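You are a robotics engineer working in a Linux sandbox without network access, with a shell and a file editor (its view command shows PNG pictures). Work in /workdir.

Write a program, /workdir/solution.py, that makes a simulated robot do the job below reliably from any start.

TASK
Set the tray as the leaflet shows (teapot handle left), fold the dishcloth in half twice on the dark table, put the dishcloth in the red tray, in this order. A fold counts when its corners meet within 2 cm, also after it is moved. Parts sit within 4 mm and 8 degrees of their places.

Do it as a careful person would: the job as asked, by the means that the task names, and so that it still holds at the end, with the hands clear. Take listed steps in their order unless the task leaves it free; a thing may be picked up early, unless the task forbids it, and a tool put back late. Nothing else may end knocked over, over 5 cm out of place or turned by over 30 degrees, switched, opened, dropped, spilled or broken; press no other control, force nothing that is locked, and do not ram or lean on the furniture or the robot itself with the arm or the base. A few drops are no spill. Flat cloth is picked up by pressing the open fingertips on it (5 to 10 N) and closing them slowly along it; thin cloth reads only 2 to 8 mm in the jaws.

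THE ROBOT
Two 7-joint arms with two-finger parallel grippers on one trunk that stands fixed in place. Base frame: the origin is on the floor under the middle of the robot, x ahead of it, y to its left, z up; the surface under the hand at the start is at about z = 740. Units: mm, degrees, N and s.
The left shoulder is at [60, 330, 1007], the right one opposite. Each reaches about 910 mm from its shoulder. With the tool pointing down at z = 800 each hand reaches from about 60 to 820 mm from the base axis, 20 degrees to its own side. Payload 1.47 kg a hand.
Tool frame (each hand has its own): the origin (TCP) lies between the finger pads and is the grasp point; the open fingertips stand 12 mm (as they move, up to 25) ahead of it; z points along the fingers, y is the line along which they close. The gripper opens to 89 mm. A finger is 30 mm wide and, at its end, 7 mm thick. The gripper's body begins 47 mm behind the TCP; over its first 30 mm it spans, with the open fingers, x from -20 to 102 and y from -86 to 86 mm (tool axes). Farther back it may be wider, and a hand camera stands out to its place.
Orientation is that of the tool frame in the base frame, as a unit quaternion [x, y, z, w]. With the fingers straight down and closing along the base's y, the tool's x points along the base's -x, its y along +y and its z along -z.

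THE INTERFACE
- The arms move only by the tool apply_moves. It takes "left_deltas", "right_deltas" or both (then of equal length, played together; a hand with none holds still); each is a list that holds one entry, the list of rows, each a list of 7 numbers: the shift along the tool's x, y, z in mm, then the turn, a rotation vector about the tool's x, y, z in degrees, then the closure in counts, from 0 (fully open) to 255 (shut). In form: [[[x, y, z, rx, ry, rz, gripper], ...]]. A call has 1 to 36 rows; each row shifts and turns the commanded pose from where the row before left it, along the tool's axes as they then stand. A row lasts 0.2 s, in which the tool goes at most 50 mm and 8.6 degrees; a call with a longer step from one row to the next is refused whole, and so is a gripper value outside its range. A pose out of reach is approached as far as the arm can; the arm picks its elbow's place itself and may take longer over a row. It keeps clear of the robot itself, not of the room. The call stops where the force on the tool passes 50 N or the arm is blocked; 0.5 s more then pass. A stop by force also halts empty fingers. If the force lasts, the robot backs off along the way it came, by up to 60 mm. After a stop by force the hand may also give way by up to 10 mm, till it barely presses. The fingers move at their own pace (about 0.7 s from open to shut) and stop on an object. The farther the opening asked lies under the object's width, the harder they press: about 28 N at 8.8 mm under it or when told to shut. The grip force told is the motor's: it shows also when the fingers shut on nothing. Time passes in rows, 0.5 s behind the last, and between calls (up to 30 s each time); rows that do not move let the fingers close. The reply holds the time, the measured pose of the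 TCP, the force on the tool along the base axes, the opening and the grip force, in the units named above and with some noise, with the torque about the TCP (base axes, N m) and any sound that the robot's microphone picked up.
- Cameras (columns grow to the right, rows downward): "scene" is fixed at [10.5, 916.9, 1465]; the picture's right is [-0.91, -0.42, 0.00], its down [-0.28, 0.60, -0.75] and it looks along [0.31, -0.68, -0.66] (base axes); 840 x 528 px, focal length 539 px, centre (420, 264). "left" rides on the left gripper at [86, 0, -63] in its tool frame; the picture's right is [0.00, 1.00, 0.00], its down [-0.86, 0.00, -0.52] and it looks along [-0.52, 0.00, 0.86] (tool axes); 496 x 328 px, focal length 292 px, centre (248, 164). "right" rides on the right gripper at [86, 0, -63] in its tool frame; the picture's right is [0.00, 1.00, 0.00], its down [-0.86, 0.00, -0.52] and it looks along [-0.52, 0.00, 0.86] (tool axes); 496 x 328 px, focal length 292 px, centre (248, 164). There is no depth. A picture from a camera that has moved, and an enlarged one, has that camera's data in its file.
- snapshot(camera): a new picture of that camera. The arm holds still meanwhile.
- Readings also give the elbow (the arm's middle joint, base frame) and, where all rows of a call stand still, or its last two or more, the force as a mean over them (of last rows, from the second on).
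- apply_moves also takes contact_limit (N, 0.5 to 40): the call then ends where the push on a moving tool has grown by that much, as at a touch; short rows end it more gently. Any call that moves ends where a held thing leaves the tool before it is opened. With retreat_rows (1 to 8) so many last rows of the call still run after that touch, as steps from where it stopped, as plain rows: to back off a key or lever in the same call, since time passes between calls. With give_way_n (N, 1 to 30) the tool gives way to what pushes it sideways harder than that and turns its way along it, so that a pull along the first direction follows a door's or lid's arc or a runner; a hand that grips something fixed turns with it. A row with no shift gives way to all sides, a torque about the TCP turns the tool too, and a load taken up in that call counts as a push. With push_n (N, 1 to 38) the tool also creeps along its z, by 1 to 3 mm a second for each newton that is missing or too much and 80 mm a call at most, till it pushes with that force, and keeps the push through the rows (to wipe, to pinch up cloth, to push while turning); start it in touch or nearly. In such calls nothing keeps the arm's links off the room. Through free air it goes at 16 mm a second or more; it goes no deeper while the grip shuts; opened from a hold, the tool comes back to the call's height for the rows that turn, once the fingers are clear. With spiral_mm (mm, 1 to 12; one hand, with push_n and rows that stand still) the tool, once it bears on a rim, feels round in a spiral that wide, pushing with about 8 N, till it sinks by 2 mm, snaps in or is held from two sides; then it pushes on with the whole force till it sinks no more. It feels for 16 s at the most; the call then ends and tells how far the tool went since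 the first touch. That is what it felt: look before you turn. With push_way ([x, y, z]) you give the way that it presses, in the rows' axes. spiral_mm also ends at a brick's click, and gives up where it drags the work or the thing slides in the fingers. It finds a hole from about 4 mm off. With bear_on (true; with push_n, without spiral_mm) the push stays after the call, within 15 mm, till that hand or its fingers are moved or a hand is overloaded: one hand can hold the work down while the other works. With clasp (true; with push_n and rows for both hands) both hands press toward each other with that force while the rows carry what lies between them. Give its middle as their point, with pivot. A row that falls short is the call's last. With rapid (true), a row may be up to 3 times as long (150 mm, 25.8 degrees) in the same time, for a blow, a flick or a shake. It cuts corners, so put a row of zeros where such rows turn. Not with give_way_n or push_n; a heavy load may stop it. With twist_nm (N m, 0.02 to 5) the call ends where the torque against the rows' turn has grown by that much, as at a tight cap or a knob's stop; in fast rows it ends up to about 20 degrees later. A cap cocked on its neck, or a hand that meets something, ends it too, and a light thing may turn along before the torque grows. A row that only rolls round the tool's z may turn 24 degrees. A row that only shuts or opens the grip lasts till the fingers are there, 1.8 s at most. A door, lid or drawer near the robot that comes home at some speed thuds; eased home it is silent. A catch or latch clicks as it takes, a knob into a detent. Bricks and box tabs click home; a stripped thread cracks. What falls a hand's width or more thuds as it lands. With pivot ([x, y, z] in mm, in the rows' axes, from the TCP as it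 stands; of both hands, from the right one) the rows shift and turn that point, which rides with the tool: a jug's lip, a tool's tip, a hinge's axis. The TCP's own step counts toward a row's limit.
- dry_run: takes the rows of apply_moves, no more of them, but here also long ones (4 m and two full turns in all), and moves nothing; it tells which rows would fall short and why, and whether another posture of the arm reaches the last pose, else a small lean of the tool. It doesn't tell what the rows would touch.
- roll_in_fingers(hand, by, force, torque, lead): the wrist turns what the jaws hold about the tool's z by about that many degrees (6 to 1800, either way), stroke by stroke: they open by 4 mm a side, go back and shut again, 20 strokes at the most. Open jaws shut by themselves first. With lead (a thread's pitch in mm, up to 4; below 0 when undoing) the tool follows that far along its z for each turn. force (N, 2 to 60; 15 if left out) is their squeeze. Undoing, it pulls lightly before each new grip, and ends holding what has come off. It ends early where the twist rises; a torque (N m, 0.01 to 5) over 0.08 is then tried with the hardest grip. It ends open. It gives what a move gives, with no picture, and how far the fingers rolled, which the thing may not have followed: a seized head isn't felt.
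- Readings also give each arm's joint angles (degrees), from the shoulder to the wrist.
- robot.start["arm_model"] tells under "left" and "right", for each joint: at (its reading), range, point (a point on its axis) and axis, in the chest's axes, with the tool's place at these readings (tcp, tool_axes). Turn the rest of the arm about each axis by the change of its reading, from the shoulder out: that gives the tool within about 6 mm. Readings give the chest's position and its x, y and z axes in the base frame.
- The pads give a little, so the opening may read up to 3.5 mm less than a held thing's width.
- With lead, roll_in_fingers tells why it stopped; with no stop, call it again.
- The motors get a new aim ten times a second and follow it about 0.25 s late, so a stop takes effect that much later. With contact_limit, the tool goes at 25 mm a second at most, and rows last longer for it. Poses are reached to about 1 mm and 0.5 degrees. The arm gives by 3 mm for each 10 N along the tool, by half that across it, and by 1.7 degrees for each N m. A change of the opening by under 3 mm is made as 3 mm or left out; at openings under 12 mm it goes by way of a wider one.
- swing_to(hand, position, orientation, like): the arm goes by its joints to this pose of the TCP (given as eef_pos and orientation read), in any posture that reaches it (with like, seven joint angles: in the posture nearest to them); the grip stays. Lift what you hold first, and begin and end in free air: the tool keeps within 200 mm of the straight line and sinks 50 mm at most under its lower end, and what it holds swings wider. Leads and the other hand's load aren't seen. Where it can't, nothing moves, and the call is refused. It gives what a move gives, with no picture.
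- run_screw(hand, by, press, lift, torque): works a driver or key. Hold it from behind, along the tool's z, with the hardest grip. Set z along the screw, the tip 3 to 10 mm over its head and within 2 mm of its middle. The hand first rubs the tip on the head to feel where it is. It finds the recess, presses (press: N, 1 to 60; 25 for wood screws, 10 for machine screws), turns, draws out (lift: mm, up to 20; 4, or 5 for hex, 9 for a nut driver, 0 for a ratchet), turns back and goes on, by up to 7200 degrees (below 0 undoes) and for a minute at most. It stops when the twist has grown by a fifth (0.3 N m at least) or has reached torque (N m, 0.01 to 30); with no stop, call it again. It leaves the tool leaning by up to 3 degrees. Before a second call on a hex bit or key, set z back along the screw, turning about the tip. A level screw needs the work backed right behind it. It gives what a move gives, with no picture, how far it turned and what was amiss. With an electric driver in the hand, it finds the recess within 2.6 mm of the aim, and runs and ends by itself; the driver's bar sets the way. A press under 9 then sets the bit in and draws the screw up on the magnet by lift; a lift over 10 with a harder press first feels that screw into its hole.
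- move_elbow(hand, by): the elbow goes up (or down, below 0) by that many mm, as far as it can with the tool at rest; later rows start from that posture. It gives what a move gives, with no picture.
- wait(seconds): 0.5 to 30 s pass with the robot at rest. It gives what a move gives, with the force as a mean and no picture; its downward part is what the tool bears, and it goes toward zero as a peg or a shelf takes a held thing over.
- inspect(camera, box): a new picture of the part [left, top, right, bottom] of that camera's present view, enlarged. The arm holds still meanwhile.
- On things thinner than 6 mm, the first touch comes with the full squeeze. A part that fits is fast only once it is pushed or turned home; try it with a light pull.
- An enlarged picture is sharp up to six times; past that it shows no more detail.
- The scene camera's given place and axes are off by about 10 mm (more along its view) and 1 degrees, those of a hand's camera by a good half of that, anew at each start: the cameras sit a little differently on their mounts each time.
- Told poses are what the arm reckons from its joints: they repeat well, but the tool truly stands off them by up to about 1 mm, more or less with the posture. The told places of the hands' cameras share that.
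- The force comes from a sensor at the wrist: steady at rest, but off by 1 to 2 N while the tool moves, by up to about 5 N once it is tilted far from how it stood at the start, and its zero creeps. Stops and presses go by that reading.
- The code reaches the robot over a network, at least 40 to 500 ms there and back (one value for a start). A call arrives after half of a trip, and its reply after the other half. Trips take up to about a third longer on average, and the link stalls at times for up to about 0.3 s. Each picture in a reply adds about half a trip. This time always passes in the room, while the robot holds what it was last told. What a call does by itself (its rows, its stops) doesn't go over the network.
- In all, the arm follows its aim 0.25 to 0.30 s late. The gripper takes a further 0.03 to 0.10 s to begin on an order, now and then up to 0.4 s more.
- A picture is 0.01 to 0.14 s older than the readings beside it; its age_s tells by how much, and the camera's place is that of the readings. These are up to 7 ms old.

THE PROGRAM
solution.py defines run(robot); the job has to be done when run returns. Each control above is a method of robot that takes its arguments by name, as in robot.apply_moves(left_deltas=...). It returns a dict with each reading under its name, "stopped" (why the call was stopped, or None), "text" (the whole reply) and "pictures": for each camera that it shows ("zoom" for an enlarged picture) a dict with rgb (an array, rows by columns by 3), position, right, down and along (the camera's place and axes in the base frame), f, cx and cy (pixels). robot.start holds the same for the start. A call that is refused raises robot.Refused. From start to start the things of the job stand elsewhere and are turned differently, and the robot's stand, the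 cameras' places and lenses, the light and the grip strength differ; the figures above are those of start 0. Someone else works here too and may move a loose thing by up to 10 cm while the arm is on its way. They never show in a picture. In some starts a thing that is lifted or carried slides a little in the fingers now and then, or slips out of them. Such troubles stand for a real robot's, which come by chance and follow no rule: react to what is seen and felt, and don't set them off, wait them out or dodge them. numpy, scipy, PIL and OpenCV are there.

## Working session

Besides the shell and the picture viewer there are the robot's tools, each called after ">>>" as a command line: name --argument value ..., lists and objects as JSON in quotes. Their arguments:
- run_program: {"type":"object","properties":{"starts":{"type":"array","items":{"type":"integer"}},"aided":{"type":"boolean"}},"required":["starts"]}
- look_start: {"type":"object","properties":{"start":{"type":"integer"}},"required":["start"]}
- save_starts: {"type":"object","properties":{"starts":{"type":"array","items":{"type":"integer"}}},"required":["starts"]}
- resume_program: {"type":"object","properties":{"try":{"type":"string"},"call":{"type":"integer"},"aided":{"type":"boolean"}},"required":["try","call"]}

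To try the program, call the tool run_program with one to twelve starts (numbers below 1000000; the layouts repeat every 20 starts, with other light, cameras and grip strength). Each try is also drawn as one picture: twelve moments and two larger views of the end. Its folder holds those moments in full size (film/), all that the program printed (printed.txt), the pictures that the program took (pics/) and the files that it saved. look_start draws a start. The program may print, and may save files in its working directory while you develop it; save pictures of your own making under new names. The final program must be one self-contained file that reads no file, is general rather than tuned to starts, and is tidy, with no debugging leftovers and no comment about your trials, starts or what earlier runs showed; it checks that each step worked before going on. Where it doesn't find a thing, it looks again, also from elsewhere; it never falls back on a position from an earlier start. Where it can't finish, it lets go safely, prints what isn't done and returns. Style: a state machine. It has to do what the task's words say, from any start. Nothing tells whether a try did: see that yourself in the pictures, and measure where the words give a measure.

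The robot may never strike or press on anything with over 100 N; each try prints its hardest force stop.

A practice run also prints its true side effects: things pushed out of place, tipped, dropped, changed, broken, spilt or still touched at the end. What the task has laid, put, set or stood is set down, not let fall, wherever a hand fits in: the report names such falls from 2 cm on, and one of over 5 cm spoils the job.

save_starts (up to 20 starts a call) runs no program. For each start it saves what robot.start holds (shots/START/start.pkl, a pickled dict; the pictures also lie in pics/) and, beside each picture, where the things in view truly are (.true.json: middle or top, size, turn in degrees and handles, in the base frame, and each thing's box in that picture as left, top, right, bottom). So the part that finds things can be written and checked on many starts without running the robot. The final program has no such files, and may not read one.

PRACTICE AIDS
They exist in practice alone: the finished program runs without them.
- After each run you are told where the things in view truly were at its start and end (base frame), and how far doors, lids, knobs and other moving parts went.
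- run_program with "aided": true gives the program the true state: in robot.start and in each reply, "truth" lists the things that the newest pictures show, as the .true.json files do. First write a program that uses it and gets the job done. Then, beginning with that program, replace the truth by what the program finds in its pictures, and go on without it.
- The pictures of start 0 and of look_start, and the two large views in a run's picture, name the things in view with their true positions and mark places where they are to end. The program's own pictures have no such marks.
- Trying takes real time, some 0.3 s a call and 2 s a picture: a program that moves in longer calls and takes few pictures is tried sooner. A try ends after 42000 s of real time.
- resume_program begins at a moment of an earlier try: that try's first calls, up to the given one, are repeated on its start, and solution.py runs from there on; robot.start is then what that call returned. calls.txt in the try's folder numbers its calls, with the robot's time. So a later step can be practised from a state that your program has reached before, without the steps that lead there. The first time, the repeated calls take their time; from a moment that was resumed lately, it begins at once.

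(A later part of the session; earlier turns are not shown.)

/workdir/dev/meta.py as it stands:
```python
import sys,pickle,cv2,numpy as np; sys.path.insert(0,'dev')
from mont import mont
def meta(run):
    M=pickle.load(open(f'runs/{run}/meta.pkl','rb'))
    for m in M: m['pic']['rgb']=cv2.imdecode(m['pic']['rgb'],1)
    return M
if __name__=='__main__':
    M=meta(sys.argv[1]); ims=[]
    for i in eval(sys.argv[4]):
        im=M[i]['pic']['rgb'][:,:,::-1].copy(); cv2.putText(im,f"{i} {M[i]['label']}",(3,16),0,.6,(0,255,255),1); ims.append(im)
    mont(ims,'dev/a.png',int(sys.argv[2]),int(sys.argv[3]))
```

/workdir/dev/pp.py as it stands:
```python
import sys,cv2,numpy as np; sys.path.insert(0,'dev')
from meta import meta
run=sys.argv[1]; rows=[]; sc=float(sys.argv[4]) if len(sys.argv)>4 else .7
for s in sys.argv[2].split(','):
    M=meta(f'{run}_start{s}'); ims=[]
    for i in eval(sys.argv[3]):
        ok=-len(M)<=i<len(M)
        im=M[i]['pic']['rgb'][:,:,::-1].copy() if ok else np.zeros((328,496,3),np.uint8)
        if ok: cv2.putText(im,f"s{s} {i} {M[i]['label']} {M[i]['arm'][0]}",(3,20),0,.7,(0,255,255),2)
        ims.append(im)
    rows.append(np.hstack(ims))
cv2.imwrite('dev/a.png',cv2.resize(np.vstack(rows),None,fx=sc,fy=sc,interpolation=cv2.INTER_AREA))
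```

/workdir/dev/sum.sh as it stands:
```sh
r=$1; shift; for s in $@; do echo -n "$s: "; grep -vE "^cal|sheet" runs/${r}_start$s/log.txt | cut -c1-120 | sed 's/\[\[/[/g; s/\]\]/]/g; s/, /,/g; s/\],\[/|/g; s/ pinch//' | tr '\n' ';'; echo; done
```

>>> run_program --starts '[10,15,12,8,0,9]' --aided true

```text
start 10: the program ran to its end; ended at 242 s after 118 calls; force stops 0; side effects: none; picture: runs/026_start10/film.png
truly, at the start (base frame, mm): clay teapot middle [274.0, 381.0, 772.0], turned -10.0 degrees; tea strainer middle [231.0, 251.0, 758.0], turned 99.0 degrees; teapot lid middle [244.0, 170.0, 756.0], turned 87.0 degrees; green tea caddy middle [549.0, 506.0, 775.0], turned -78.0 degrees; caddy lid middle [341.0, 224.0, 750.0], turned 95.0 degrees; tasting cup middle [314.0, 514.0, 765.0], turned -79.0 degrees; tasting cup middle [650.0, 605.0, 765.0], turned -61.0 degrees; tasting cup middle [459.0, 543.0, 765.0], turned 46.0 degrees; tasting cup middle [344.0, 623.0, 765.0], turned 60.0 degrees; dishcloth middle [428.0, -33.0, 741.0], its own corners [[243.0, 98.0, 741.0], [261.0, -175.0, 741.0], [604.0, -158.0, 741.0], [586.0, 115.0, 742.0]], 100% lying open; dark table top [530.0, 100.0, 740.0], turned -90.0 degrees; towel basket top [400.0, -300.0, 745.0], turned -90.0 degrees; bamboo tea tray middle [485.0, 325.0, 748.0], turned -90.0 degrees; tea tray leaflet middle [721.0, 326.0, 873.0], turned -96.0 degrees; red tray middle [400.0, -300.0, 755.0], turned -90.0 degrees
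truly, at the end (base frame, mm): clay teapot middle [274.0, 381.0, 772.0], turned -10.0 degrees; tea strainer middle [231.0, 251.0, 758.0], turned 99.0 degrees; teapot lid middle [244.0, 170.0, 756.0], turned 87.0 degrees; green tea caddy middle [549.0, 506.0, 775.0], turned -78.0 degrees; caddy lid middle [341.0, 224.0, 750.0], turned 95.0 degrees; tasting cup middle [314.0, 514.0, 765.0], turned -79.0 degrees; tasting cup middle [650.0, 605.0, 765.0], turned -61.0 degrees; tasting cup middle [459.0, 543.0, 765.0], turned 46.0 degrees; tasting cup middle [344.0, 623.0, 765.0], turned 60.0 degrees; dishcloth middle [383.0, -75.0, 744.0], its own corners [[420.0, 83.0, 741.0], [489.0, -176.0, 741.0], [485.0, -173.0, 743.0], [410.0, 73.0, 744.0]], 48% lying open; dark table top [530.0, 100.0, 740.0], turned -90.0 degrees; towel basket top [399.0, -292.0, 745.0], turned -87.0 degrees; bamboo tea tray middle [485.0, 325.0, 748.0], turned -90.0 degrees; red tray middle [399.0, -292.0, 755.0], turned -87.0 degrees; tea tray leaflet middle [721.0, 326.0, 873.0], turned -96.0 degrees

start 15: the program ran to its end; ended at 204 s after 112 calls; force stops 0; side effects: none; picture: runs/026_start15/film.png
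truly, at the start (base frame, mm): clay teapot middle [361.0, 380.0, 772.0], turned 1.0 degrees; tea strainer middle [326.0, 255.0, 758.0], turned 90.0 degrees; teapot lid middle [287.0, 166.0, 756.0], turned 92.0 degrees; green tea caddy middle [311.0, 520.0, 775.0], turned 139.0 degrees; caddy lid middle [401.0, 169.0, 750.0], turned 104.0 degrees; tasting cup middle [461.0, 614.0, 765.0], turned -47.0 degrees; tasting cup middle [621.0, 515.0, 765.0], turned 72.0 degrees; tasting cup middle [395.0, 517.0, 765.0], turned 165.0 degrees; tasting cup middle [562.0, 624.0, 765.0], turned 100.0 degrees; dishcloth middle [487.0, -35.0, 741.0], its own corners [[323.0, 120.0, 741.0], [302.0, -152.0, 741.0], [644.0, -184.0, 741.0], [664.0, 89.0, 742.0]], 100% lying open; dark table top [580.0, 100.0, 740.0], turned -90.0 degrees; towel basket top [450.0, -300.0, 745.0], turned -90.0 degrees; bamboo tea tray middle [535.0, 325.0, 748.0], turned -90.0 degrees; red tray middle [450.0, -300.0, 755.0], turned -90.0 degrees; tea tray leaflet middle [782.0, 252.0, 873.0], turned -87.0 degrees
truly, at the end (base frame, mm): clay teapot middle [361.0, 380.0, 772.0], turned 1.0 degrees; tea strainer middle [326.0, 255.0, 758.0], turned 90.0 degrees; teapot lid middle [287.0, 166.0, 756.0], turned 92.0 degrees; green tea caddy middle [311.0, 520.0, 775.0], turned 139.0 degrees; caddy lid middle [401.0, 169.0, 750.0], turned 104.0 degrees; tasting cup middle [461.0, 614.0, 765.0], turned -47.0 degrees; tasting cup middle [621.0, 515.0, 765.0], turned 72.0 degrees; tasting cup middle [395.0, 517.0, 765.0], turned 165.0 degrees; tasting cup middle [562.0, 624.0, 765.0], turned 100.0 degrees; dishcloth middle [452.0, -274.0, 753.0], its own corners [[532.0, -206.0, 767.0], [531.0, -264.0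, 769.0], [521.0, -209.0, 767.0], [532.0, -208.0, 765.0]], 27% lying open; dark table top [580.0, 100.0, 740.0], turned -90.0 degrees; towel basket top [450.0, -300.0, 745.0], turned -90.0 degrees; bamboo tea tray middle [535.0, 325.0, 748.0], turned -90.0 degrees; red tray middle [450.0, -300.0, 755.0], turned -90.0 degrees; tea tray leaflet middle [782.0, 252.0, 873.0], turned -87.0 degrees

start 12: the program ran to its end; ended at 159 s after 73 calls; force stops 0; side effects: none; picture: runs/026_start12/film.png
truly, at the start (base frame, mm): clay teapot middle [309.0, 373.0, 772.0], turned -1.0 degrees; tea strainer middle [246.0, 188.0, 758.0], turned 69.0 degrees; teapot lid middle [267.0, 101.0, 756.0], turned 89.0 degrees; green tea caddy middle [342.0, 191.0, 775.0], turned 100.0 degrees; caddy lid middle [350.0, 109.0, 750.0], turned 85.0 degrees; tasting cup middle [265.0, 505.0, 765.0], turned 41.0 degrees; tasting cup middle [435.0, 468.0, 765.0], turned 103.0 degrees; tasting cup middle [454.0, 573.0, 765.0], turned -117.0 degrees; tasting cup middle [639.0, 484.0, 765.0], turned 52.0 degrees; dishcloth middle [370.0, -80.0, 741.0], its own corners [[199.0, 68.0, 741.0], [191.0, -205.0, 741.0], [533.0, -221.0, 741.0], [541.0, 53.0, 742.0]], 100% lying open; dark table top [530.0, 50.0, 740.0], turned -90.0 degrees; towel basket top [400.0, -350.0, 745.0], turned -90.0 degrees; bamboo tea tray middle [485.0, 275.0, 748.0], turned -90.0 degrees; tea tray leaflet middle [752.0, 202.0, 873.0], turned -87.0 degrees
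truly, at the end (base frame, mm): clay teapot middle [309.0, 373.0, 772.0], turned -1.0 degrees; tea strainer middle [246.0, 188.0, 758.0], turned 69.0 degrees; teapot lid middle [267.0, 101.0, 756.0], turned 89.0 degrees; green tea caddy middle [342.0, 191.0, 775.0], turned 100.0 degrees; caddy lid middle [350.0, 109.0, 750.0], turned 85.0 degrees; tasting cup middle [265.0, 505.0, 765.0], turned 41.0 degrees; tasting cup middle [435.0, 468.0, 765.0], turned 103.0 degrees; tasting cup middle [454.0, 573.0, 765.0], turned -117.0 degrees; tasting cup middle [639.0, 484.0, 765.0], turned 52.0 degrees; dishcloth middle [397.0, -331.0, 753.0], its own corners [[482.0, -268.0, 746.0], [477.0, -320.0, 782.0], [482.0, -256.0, 758.0], [473.0, -284.0, 748.0]], 28% lying open; dark table top [530.0, 50.0, 740.0], turned -90.0 degrees; towel basket top [400.0, -350.0, 745.0], turned -90.0 degrees; bamboo tea tray middle [485.0, 275.0, 748.0], turned -90.0 degrees; red tray middle [400.0, -350.0, 755.0], turned -90.0 degrees; tea tray leaflet middle [752.0, 202.0, 873.0], turned -87.0 degrees

start 8: the program ran to its end; ended at 238 s after 99 calls; force stops 0; side effects: none; picture: runs/026_start8/film.png
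truly, at the start (base frame, mm): clay teapot middle [324.0, 327.0, 772.0], turned -3.0 degrees; tea strainer middle [302.0, 192.0, 758.0], turned 75.0 degrees; teapot lid middle [299.0, 106.0, 756.0], turned 96.0 degrees; green tea caddy middle [401.0, 210.0, 775.0], turned 91.0 degrees; caddy lid middle [417.0, 93.0, 750.0], turned -84.0 degrees; tasting cup middle [323.0, 465.0, 765.0], turned 72.0 degrees; tasting cup middle [492.0, 542.0, 765.0], turned -27.0 degrees; tasting cup middle [629.0, 555.0, 765.0], turned 134.0 degrees; tasting cup middle [429.0, 456.0, 765.0], turned -8.0 degrees; dishcloth middle [425.0, -88.0, 741.0], its own corners [[251.0, 57.0, 741.0], [248.0, -217.0, 741.0], [591.0, -227.0, 741.0], [594.0, 47.0, 742.0]], 100% lying open; dark table top [580.0, 50.0, 740.0], turned -90.0 degrees; towel basket top [450.0, -350.0, 745.0], turned -90.0 degrees; bamboo tea tray middle [535.0, 275.0, 748.0], turned -90.0 degrees; tea tray leaflet middle [762.0, 263.0, 873.0], turned -84.0 degrees; red tray middle [450.0, -350.0, 755.0], turned -90.0 degrees
truly, at the end (base frame, mm): clay teapot middle [324.0, 327.0, 772.0], turned -3.0 degrees; tea strainer middle [302.0, 192.0, 758.0], turned 75.0 degrees; teapot lid middle [299.0, 106.0, 756.0], turned 96.0 degrees; green tea caddy middle [401.0, 210.0, 775.0], turned 91.0 degrees; caddy lid middle [417.0, 93.0, 750.0], turned -84.0 degrees; tasting cup middle [323.0, 465.0, 765.0], turned 72.0 degrees; tasting cup middle [492.0, 542.0, 765.0], turned -27.0 degrees; tasting cup middle [629.0, 555.0, 765.0], turned 134.0 degrees; tasting cup middle [429.0, 456.0, 765.0], turned -8.0 degrees; dishcloth middle [437.0, -332.0, 751.0], its own corners [[512.0, -256.0, 770.0], [514.0, -301.0,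 768.0], [506.0, -260.0, 758.0], [513.0, -258.0, 755.0]], 28% lying open; dark table top [580.0, 50.0, 740.0], turned -90.0 degrees; towel basket top [450.0, -350.0, 745.0], turned -90.0 degrees; bamboo tea tray middle [535.0, 275.0, 748.0], turned -90.0 degrees; red tray middle [450.0, -350.0, 755.0], turned -90.0 degrees; tea tray leaflet middle [762.0, 263.0, 873.0], turned -84.0 degrees

start 0: the program ran to its end; ended at 212 s after 118 calls; force stops 0; side effects: towel basket was pushed out of place; picture: runs/026_start0/film.png
truly, at the start (base frame, mm): clay teapot middle [306.0, 307.0, 772.0], turned 4.0 degrees; tea strainer middle [249.0, 138.0, 758.0], turned 90.0 degrees; teapot lid middle [247.0, 55.0, 756.0], turned 78.0 degrees; green tea caddy middle [328.0, 168.0, 775.0], turned 87.0 degrees; caddy lid middle [338.0, 66.0, 750.0], turned 70.0 degrees; tasting cup middle [541.0, 437.0, 765.0], turned 134.0 degrees; tasting cup middle [255.0, 472.0, 765.0], turned -59.0 degrees; tasting cup middle [371.0, 447.0, 765.0], turned 74.0 degrees; tasting cup middle [432.0, 537.0, 765.0], turned -119.0 degrees; dishcloth middle [378.0, -133.0, 741.0], its own corners [[205.0, 13.0, 741.0], [200.0, -261.0, 741.0], [543.0, -273.0, 741.0], [548.0, 1.0, 742.0]], 100% lying open; dark table top [530.0, 0.0, 740.0], turned -90.0 degrees; towel basket top [400.0, -400.0, 745.0], turned -90.0 degrees; bamboo tea tray middle [485.0, 225.0, 748.0], turned -90.0 degrees; tea tray leaflet middle [755.0, 148.0, 873.0], turned -90.0 degrees; red tray middle [400.0, -400.0, 755.0], turned -90.0 degrees
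truly, at the end (base frame, mm): clay teapot middle [306.0, 307.0, 772.0], turned 4.0 degrees; tea strainer middle [249.0, 138.0, 758.0], turned 90.0 degrees; teapot lid middle [247.0, 55.0, 756.0], turned 78.0 degrees; green tea caddy middle [328.0, 168.0, 775.0], turned 87.0 degrees; caddy lid middle [338.0, 66.0, 750.0], turned 70.0 degrees; tasting cup middle [541.0, 437.0, 765.0], turned 134.0 degrees; tasting cup middle [255.0, 472.0, 765.0], turned -59.0 degrees; tasting cup middle [371.0, 447.0, 765.0], turned 74.0 degrees; tasting cup middle [432.0, 537.0, 765.0], turned -119.0 degrees; dishcloth middle [403.0, -323.0, 748.0], its own corners [[443.0, -152.0, 741.0], [519.0, -409.0, 741.0], [467.0, -435.0, 741.0], [463.0, -199.0, 744.0]], 48% lying open; dark table top [530.0, 0.0, 740.0], turned -90.0 degrees; towel basket top [413.0, -537.0, 745.0], turned -89.0 degrees; bamboo tea tray middle [485.0, 225.0, 748.0], turned -90.0 degrees; red tray middle [413.0, -537.0, 755.0], turned -89.0 degrees; tea tray leaflet middle [755.0, 148.0, 873.0], turned -90.0 degrees

start 9: the program ran to its end; ended at 158 s after 73 calls; force stops 0; side effects: none; picture: runs/026_start9/film.png
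truly, at the start (base frame, mm): clay teapot middle [340.0, 283.0, 772.0], turned -3.0 degrees; tea strainer middle [321.0, 150.0, 758.0], turned 110.0 degrees; teapot lid middle [314.0, 62.0, 756.0], turned 93.0 degrees; green tea caddy middle [405.0, 152.0, 775.0], turned 87.0 degrees; caddy lid middle [400.0, 66.0, 750.0], turned 94.0 degrees; tasting cup middle [390.0, 400.0, 765.0], turned 94.0 degrees; tasting cup middle [598.0, 442.0, 765.0], turned -101.0 degrees; tasting cup middle [514.0, 423.0, 765.0], turned -13.0 degrees; tasting cup middle [469.0, 545.0, 765.0], turned -31.0 degrees; dishcloth middle [436.0, -135.0, 741.0], its own corners [[254.0, 0.0, 741.0], [266.0, -273.0, 741.0], [609.0, -264.0, 741.0], [597.0, 9.0, 742.0]], 100% lying open; dark table top [580.0, 0.0, 740.0], turned -90.0 degrees; towel basket top [450.0, -400.0, 745.0], turned -90.0 degrees; bamboo tea tray middle [535.0, 225.0, 748.0], turned -90.0 degrees
truly, at the end (base frame, mm): clay teapot middle [340.0, 283.0, 772.0], turned -3.0 degrees; tea strainer middle [321.0, 150.0, 758.0], turned 110.0 degrees; teapot lid middle [314.0, 62.0, 756.0], turned 93.0 degrees; green tea caddy middle [405.0, 152.0, 775.0], turned 87.0 degrees; caddy lid middle [400.0, 66.0, 750.0], turned 94.0 degrees; tasting cup middle [390.0, 400.0, 765.0], turned 94.0 degrees; tasting cup middle [598.0, 442.0, 765.0], turned -101.0 degrees; tasting cup middle [514.0, 423.0, 765.0], turned -13.0 degrees; tasting cup middle [469.0, 545.0, 765.0], turned -31.0 degrees; dishcloth middle [444.0, -371.0, 753.0], its own corners [[529.0, -306.0, 757.0], [531.0, -367.0, 764.0], [533.0, -306.0, 762.0], [528.0, -306.0, 760.0]], 27% lying open; dark table top [580.0, 0.0, 740.0], turned -90.0 degrees;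 towel basket top [450.0, -400.0, 745.0], turned -90.0 degrees; bamboo tea tray middle [535.0, 225.0, 748.0], turned -90.0 degrees; red tray middle [450.0, -400.0, 755.0], turned -90.0 degrees; tea tray leaflet middle [794.0, 179.0, 873.0], turned -96.0 degrees
```

```bash
cd /workdir; sh dev/sum.sh 026 10 15 12 8 0 9;  python3 dev/pp.py 026 10,15,12,8,0,9 "(-6,-5,-4,-3,-2,-1)" .6
```

```text
10: PAR (54,9,7,4,100,50,12); w 2.2 3.0;fold1 e1 [-6,0|2,1] e2 [-1,-274|7,-273] max 274 h 18; z [1.5,2.5] [2.2,2.6] w [4.4,5.2];lifted e1 [-16,-33|1,1] e2 [2,-265|19,-231] max 265 h 28; w 4.1 2.2; spread z [3.5,2.8] [0.5,2.2];undone e1 [-8,-5|2,1] e2 [7,-273|17,-267] max 273 h 18; z [1.2,1.9] [1.3,2.4] w [6.7,12.6];lifted e1 [-7,-15|2,1] e2 [2,-243|11,-227] max 243 h 29; w 6.7 12.6; spread z [1.2,2.5] [0.6,2.2];undone e1 [-4,-3|2,1] e2 [7,-271|13,-267] max 271 h 18; z [1.1,1.4] [1.0,6.3] w [10.4,5.9];lifted e1 [-6,-12|2,1] e2 [-2,-236|6,-223] max 236 h 29; w 10.4 4.1; spread z [1.1,9.2] [0.7,2.1];undone e1 [1,21|2,2] e2 [3,-240|4,-259] max 261 h 19; z [0.9,1.8] [1.3,2.6] w [8.5,5.2];lifted e1 [0,-12|1,1] e2 [-9,-231|-8,-218] max 231 h 31; w 3.7 5.2; spread z [2.1,2.5] [0.8,1.9];undone e1 [2,-4|2,1] e2 [2,-264|2,-259] max 264 h 18;down e1 [2,-4|2,1] e2 [2,-264|2,-259] max 264 h 18;open e1 [2,-4|2,1] e2 [2,-264|2,-259] max 264 h 18; spread z [3.2,2.7] [1.4,2.2];swept e1 [4,-3|10,11] e2 [68,-258|74,-244] max 266 h 25;fold2 e1 [4,-3|10,11] e2 [71,-260|77,-246] max 269 h 24; pin z 2.1;pinned e1 [4,-3|10,11] e2 [70,-259|76,-245] max 268 h 24; z [14.4] [5.7] w [0.0];pinched e1 [5,-4|9,11] e2 [67,-257|71,-242] max 265 h 28;lifted e1 [4,-3|10,10] e2 [69,-259|75,-246] max 268 h 27; w 0.0 0.0;down e1 [4,-3|10,10] e2 [69,-259|75,-246] max 268 h 27;tray e1 [4,-3|10,10] e2 [69,-259|75,-246] max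 268 h 27;
15: PAR (50,9,7,6,100,44,12); w 2.5 2.5;fold1 e1 [-6,2|0,1] e2 [1,-273|7,-274] max 275 h 18; z [1.1,2.1] [1.8,2.2] w [2.5,2.5];lifted e1 [-9,-21|0,4] e2 [-11,-257|-2,-232] max 257 h 27; w 2.5 2.5; spread z [1.5,1.9] [1.4,1.4];undone e1 [-9,3|0,4] e2 [-9,-271|0,-270] max 274 h 17; z [1.4,1.2] [1.3,1.9] w [5.1,12.7];lifted e1 [-11,2|-1,5] e2 [-13,-228|-3,-225] max 230 h 31; w 4.8 12.7; spread z [1.7,1.7] [1.1,1.9];undone e1 [-5,12|0,5] e2 [-9,-256|-4,-263] max 268 h 17; z [1.1,1.1] [1.4,1.9] w [11.2,12.7];lifted e1 [-6,3|-2,7] e2 [-8,-230|-4,-226] max 233 h 26; w 11.2 12.7; spread z [1.5,1.8] [1.3,1.7];undone e1 [0,9|-1,7] e2 [-6,-262|-7,-264] max 271 h 19; z [1.2,1.0] [1.4,2.0] w [5.1,5.1];lifted e1 [-3,1|-2,9] e2 [-7,-230|-6,-222] max 231 h 38; w 5.1 3.6;down e1 [-4,0|-3,10] e2 [-4,-70|-3,-60] max 74 h 43;open e1 [-2,-32|-2,9] e2 [-9,-51|-9,-10] max 56 h 36; spread z [3.8,3.6] [1.3,2.9];swept e1 [-4,-35|-2,11] e2 [-10,-53|-8,-7] max 59 h 34;fold2 e1 [-4,-35|-2,10] e2 [-11,-53|-9,-8] max 58 h 34; pin z 2.9;pinned e1 [-3,-41|-2,10] e2 [-10,-55|-9,-4] max 60 h 34; z [2.9] [3.3] w [6.1];pinched e1 [0,-39|-2,10] e2 [-7,-53|-9,-4] max 59 h 40;lifted e1 [6,-49|-2,10] e2 [-1,-61|-9,-2] max 65 h 45; w 2.5 2.5;down e1 [10,-55|0,2] e2 [-1,-57|-11,0] max 57 h 46;tray e1 [10,-55|0,2] e2 [-1,-58|-11,-1] max 58 h 41;
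12: PAR (54,9,7,6,92,56,12); w 3.2 2.3;fold1 e1 [-5,1|3,1] e2 [1,-274|9,-274] max 275 h 18; z [0.0,1.9] [0.5,2.1] w [7.6,4.0];lifted e1 [0,5|4,5] e2 [2,-225|6,-225] max 230 h 31; w 6.5 4.0;down e1 [0,5|5,7] e2 [3,-73|8,-71] max 78 h 36;open e1 [-4,2|5,7] e2 [-1,-80|8,-75] max 82 h 39; spread z [0.9,3.7] [-0.4,3.5];swept e1 [-5,0|5,6] e2 [-9,-67|1,-61] max 67 h 40;fold2 e1 [-4,5|6,6] e2 [-9,-69|1,-68] max 74 h 39; pin z 12.1;pinned e1 [-4,5|6,6] e2 [-9,-70|1,-69] max 75 h 39; z [5.7] [5.4] w [5.2];pinched e1 [-7,6|6,4] e2 [-12,-76|1,-78] max 82 h 49;lifted e1 [-8,7|4,8] e2 [-9,-74|3,-73] max 81 h 56; w 3.2 3.2;down e1 [-8,-83|9,16] e2 [-8,-70|9,29] max 85 h 52;tray e1 [-5,-64|9,16] e2 [-5,-52|9,28] max 68 h 46;
8: PAR (50,9,7,4,92,50,12); w 2.3 2.3;fold1 e1 [-5,4|-2,4] e2 [2,-273|5,-273] max 277 h 18; z [0.9,1.7] [0.7,2.3] w [2.9,2.3];lifted e1 [-14,-25|-2,5] e2 [-15,-262|-3,-232] max 262 h 26; w 2.9 2.3; spread z [1.1,2.2] [0.6,1.9];undone e1 [-13,-2|-2,6] e2 [-12,-273|-1,-265] max 273 h 17; z [0.3,1.1] [0.4,1.9] w [11.7,12.7];lifted e1 [-13,1|-2,6] e2 [-16,-227|-5,-222] max 228 h 27; w 11.7 12.7; spread z [0.7,1.8] [0.6,1.6];undone e1 [-8,12|-2,6] e2 [-11,-257|-5,-263] max 269 h 20; z [0.9,1.3] [1.0,1.8] w [4.7,5.2];lifted e1 [-6,1|-3,6] e2 [-15,-226|-12,-221] max 227 h 31; w 4.7 4.7;down e1 [-5,1|-2,7] e2 [-16,-64|-13,-58] max 69 h 33;open e1 [-10,-27|-2,7] e2 [-17,-39|-9,-5] max 47 h 33; spread z [3.3,4.3] [2.7,3.4];swept e1 [4,-33|-3,8] e2 [0,-48|-7,-7] max 54 h 27;fold2 e1 [5,-27|-3,7] e2 [1,-42|-7,-8] max 47 h 23; pin z 3.1;pinned e1 [-2,-48|-2,8] e2 [-8,-62|-8,-6] max 68 h 28; z [2.1] [2.9] w [3.9];pinched e1 [11,-34|-3,8] e2 [6,-48|-8,-6] max 51 h 36;lifted e1 [7,-32|0,8] e2 [0,-45|-7,-5] max 49 h 53; w 3.6 3.6;down e1 [7,-40|-1,3] e2 [1,-45|-7,-2] max 45 h 54;tray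 e1 [8,-41|-1,2] e2 [2,-45|-7,-2] max 45 h 39;
0: PAR (46,9,7,4,100,44,12); w 2.3 2.3;fold1 e1 [-4,2|0,3] e2 [1,-274|5,-273] max 276 h 18; z [1.6,2.3] [1.7,2.2] w [2.3,2.3];lifted e1 [-15,-35|1,5] e2 [-10,-269|6,-229] max 269 h 27; w 2.3 2.3; spread z [1.5,2.3] [0.7,1.8];undone e1 [-13,-12|1,4] e2 [-9,-273|5,-257] max 273 h 19; z [1.6,2.4] [1.3,2.3] w [5.3,2.3];lifted e1 [-22,-42|1,4] e2 [-25,-268|-2,-222] max 269 h 27; w 5.3 2.3; spread z [1.4,2.4] [0.7,1.7];undone e1 [-15,-15|1,4] e2 [-25,-270|-9,-251] max 271 h 18; z [1.5,2.3] [0.9,2.4] w [6.8,2.3];lifted e1 [-21,-46|1,4] e2 [-37,-266|-15,-216] max 268 h 26; w 6.8 2.3; spread z [1.0,2.2] [0.6,1.8];undone e1 [-16,-22|2,4] e2 [-38,-270|-20,-244] max 272 h 19; z [1.2,2.5] [0.9,2.1] w [5.7,2.3];lifted e1 [-22,-52|2,4] e2 [-50,-263|-26,-207] max 267 h 26; w 5.3 2.3; spread z [1.0,2.2] [0.4,2.0];undone e1 [-15,-27|2,4] e2 [-46,-268|-29,-237] max 271 h 21;down e1 [-15,-27|2,4] e2 [-46,-268|-29,-237] max 271 h 21;open e1 [-15,-27|2,4] e2 [-46,-268|-29,-237] max 271 h 21; spread z [6.3,2.1] [-0.6,2.4];swept e1 [-16,-14|6,4] e2 [-37,-244|-15,-226] max 246 h 19;fold2 e1 [-16,-14|6,4] e2 [-37,-247|-15,-229] max 249 h 20; pin z 2.1;pinned e1 [-16,-14|6,3] e2 [-38,-244|-16,-227] max 246 h 20; z [4.6] [4.7] w [6.8];pinched e1 [-6,7|6,3] e2 [-32,-206|-20,-210] max 214 h 41;lifted e1 [-9,-8|5,4] e2 [-35,-225|-21,-213] max 228 h 54; w 6.8 6.8;down e1 [39,27|-18,46] e2 [69,-257|12,-238] max 286 h 45;tray e1 [52,26|-20,47] e2 [76,-257|4,-236] max 284 h 49;
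9: PAR (50,6,7,6,100,38,12); w 2.5 2.5;fold1 e1 [-5,1|1,2] e2 [0,-274|6,-273] max 275 h 18; z [1.0,1.8] [1.0,4.5] w [6.5,6.8];lifted e1 [-5,2|1,2] e2 [7,-224|13,-224] max 226 h 42; w 3.7 3.1;down e1 [-6,0|0,1] e2 [12,-74|18,-73] max 76 h 47;open e1 [-12,5|1,1] e2 [-3,-61|10,-65] max 72 h 35; spread z [3.6,3.7] [1.3,2.7];swept e1 [-11,4|-1,3] e2 [5,-61|15,-62] max 72 h 35;fold2 e1 [-11,4|-1,2] e2 [5,-61|15,-63] max 72 h 34; pin z 2.5;pinned e1 [-10,4|0,2] e2 [4,-60|14,-62] max 71 h 30; z [3.2] [2.7] w [8.4];pinched e1 [-10,3|-1,2] e2 [4,-61|13,-62] max 71 h 31;lifted e1 [-5,2|0,1] e2 [5,-66|10,-67] max 72 h 43; w 2.8 2.8;down e1 [-2,-61|0,0] e2 [2,-61|4,0] max 61 h 47;tray e1 [-2,-61|1,0] e2 [2,-61|5,0] max 61 h 43;
```

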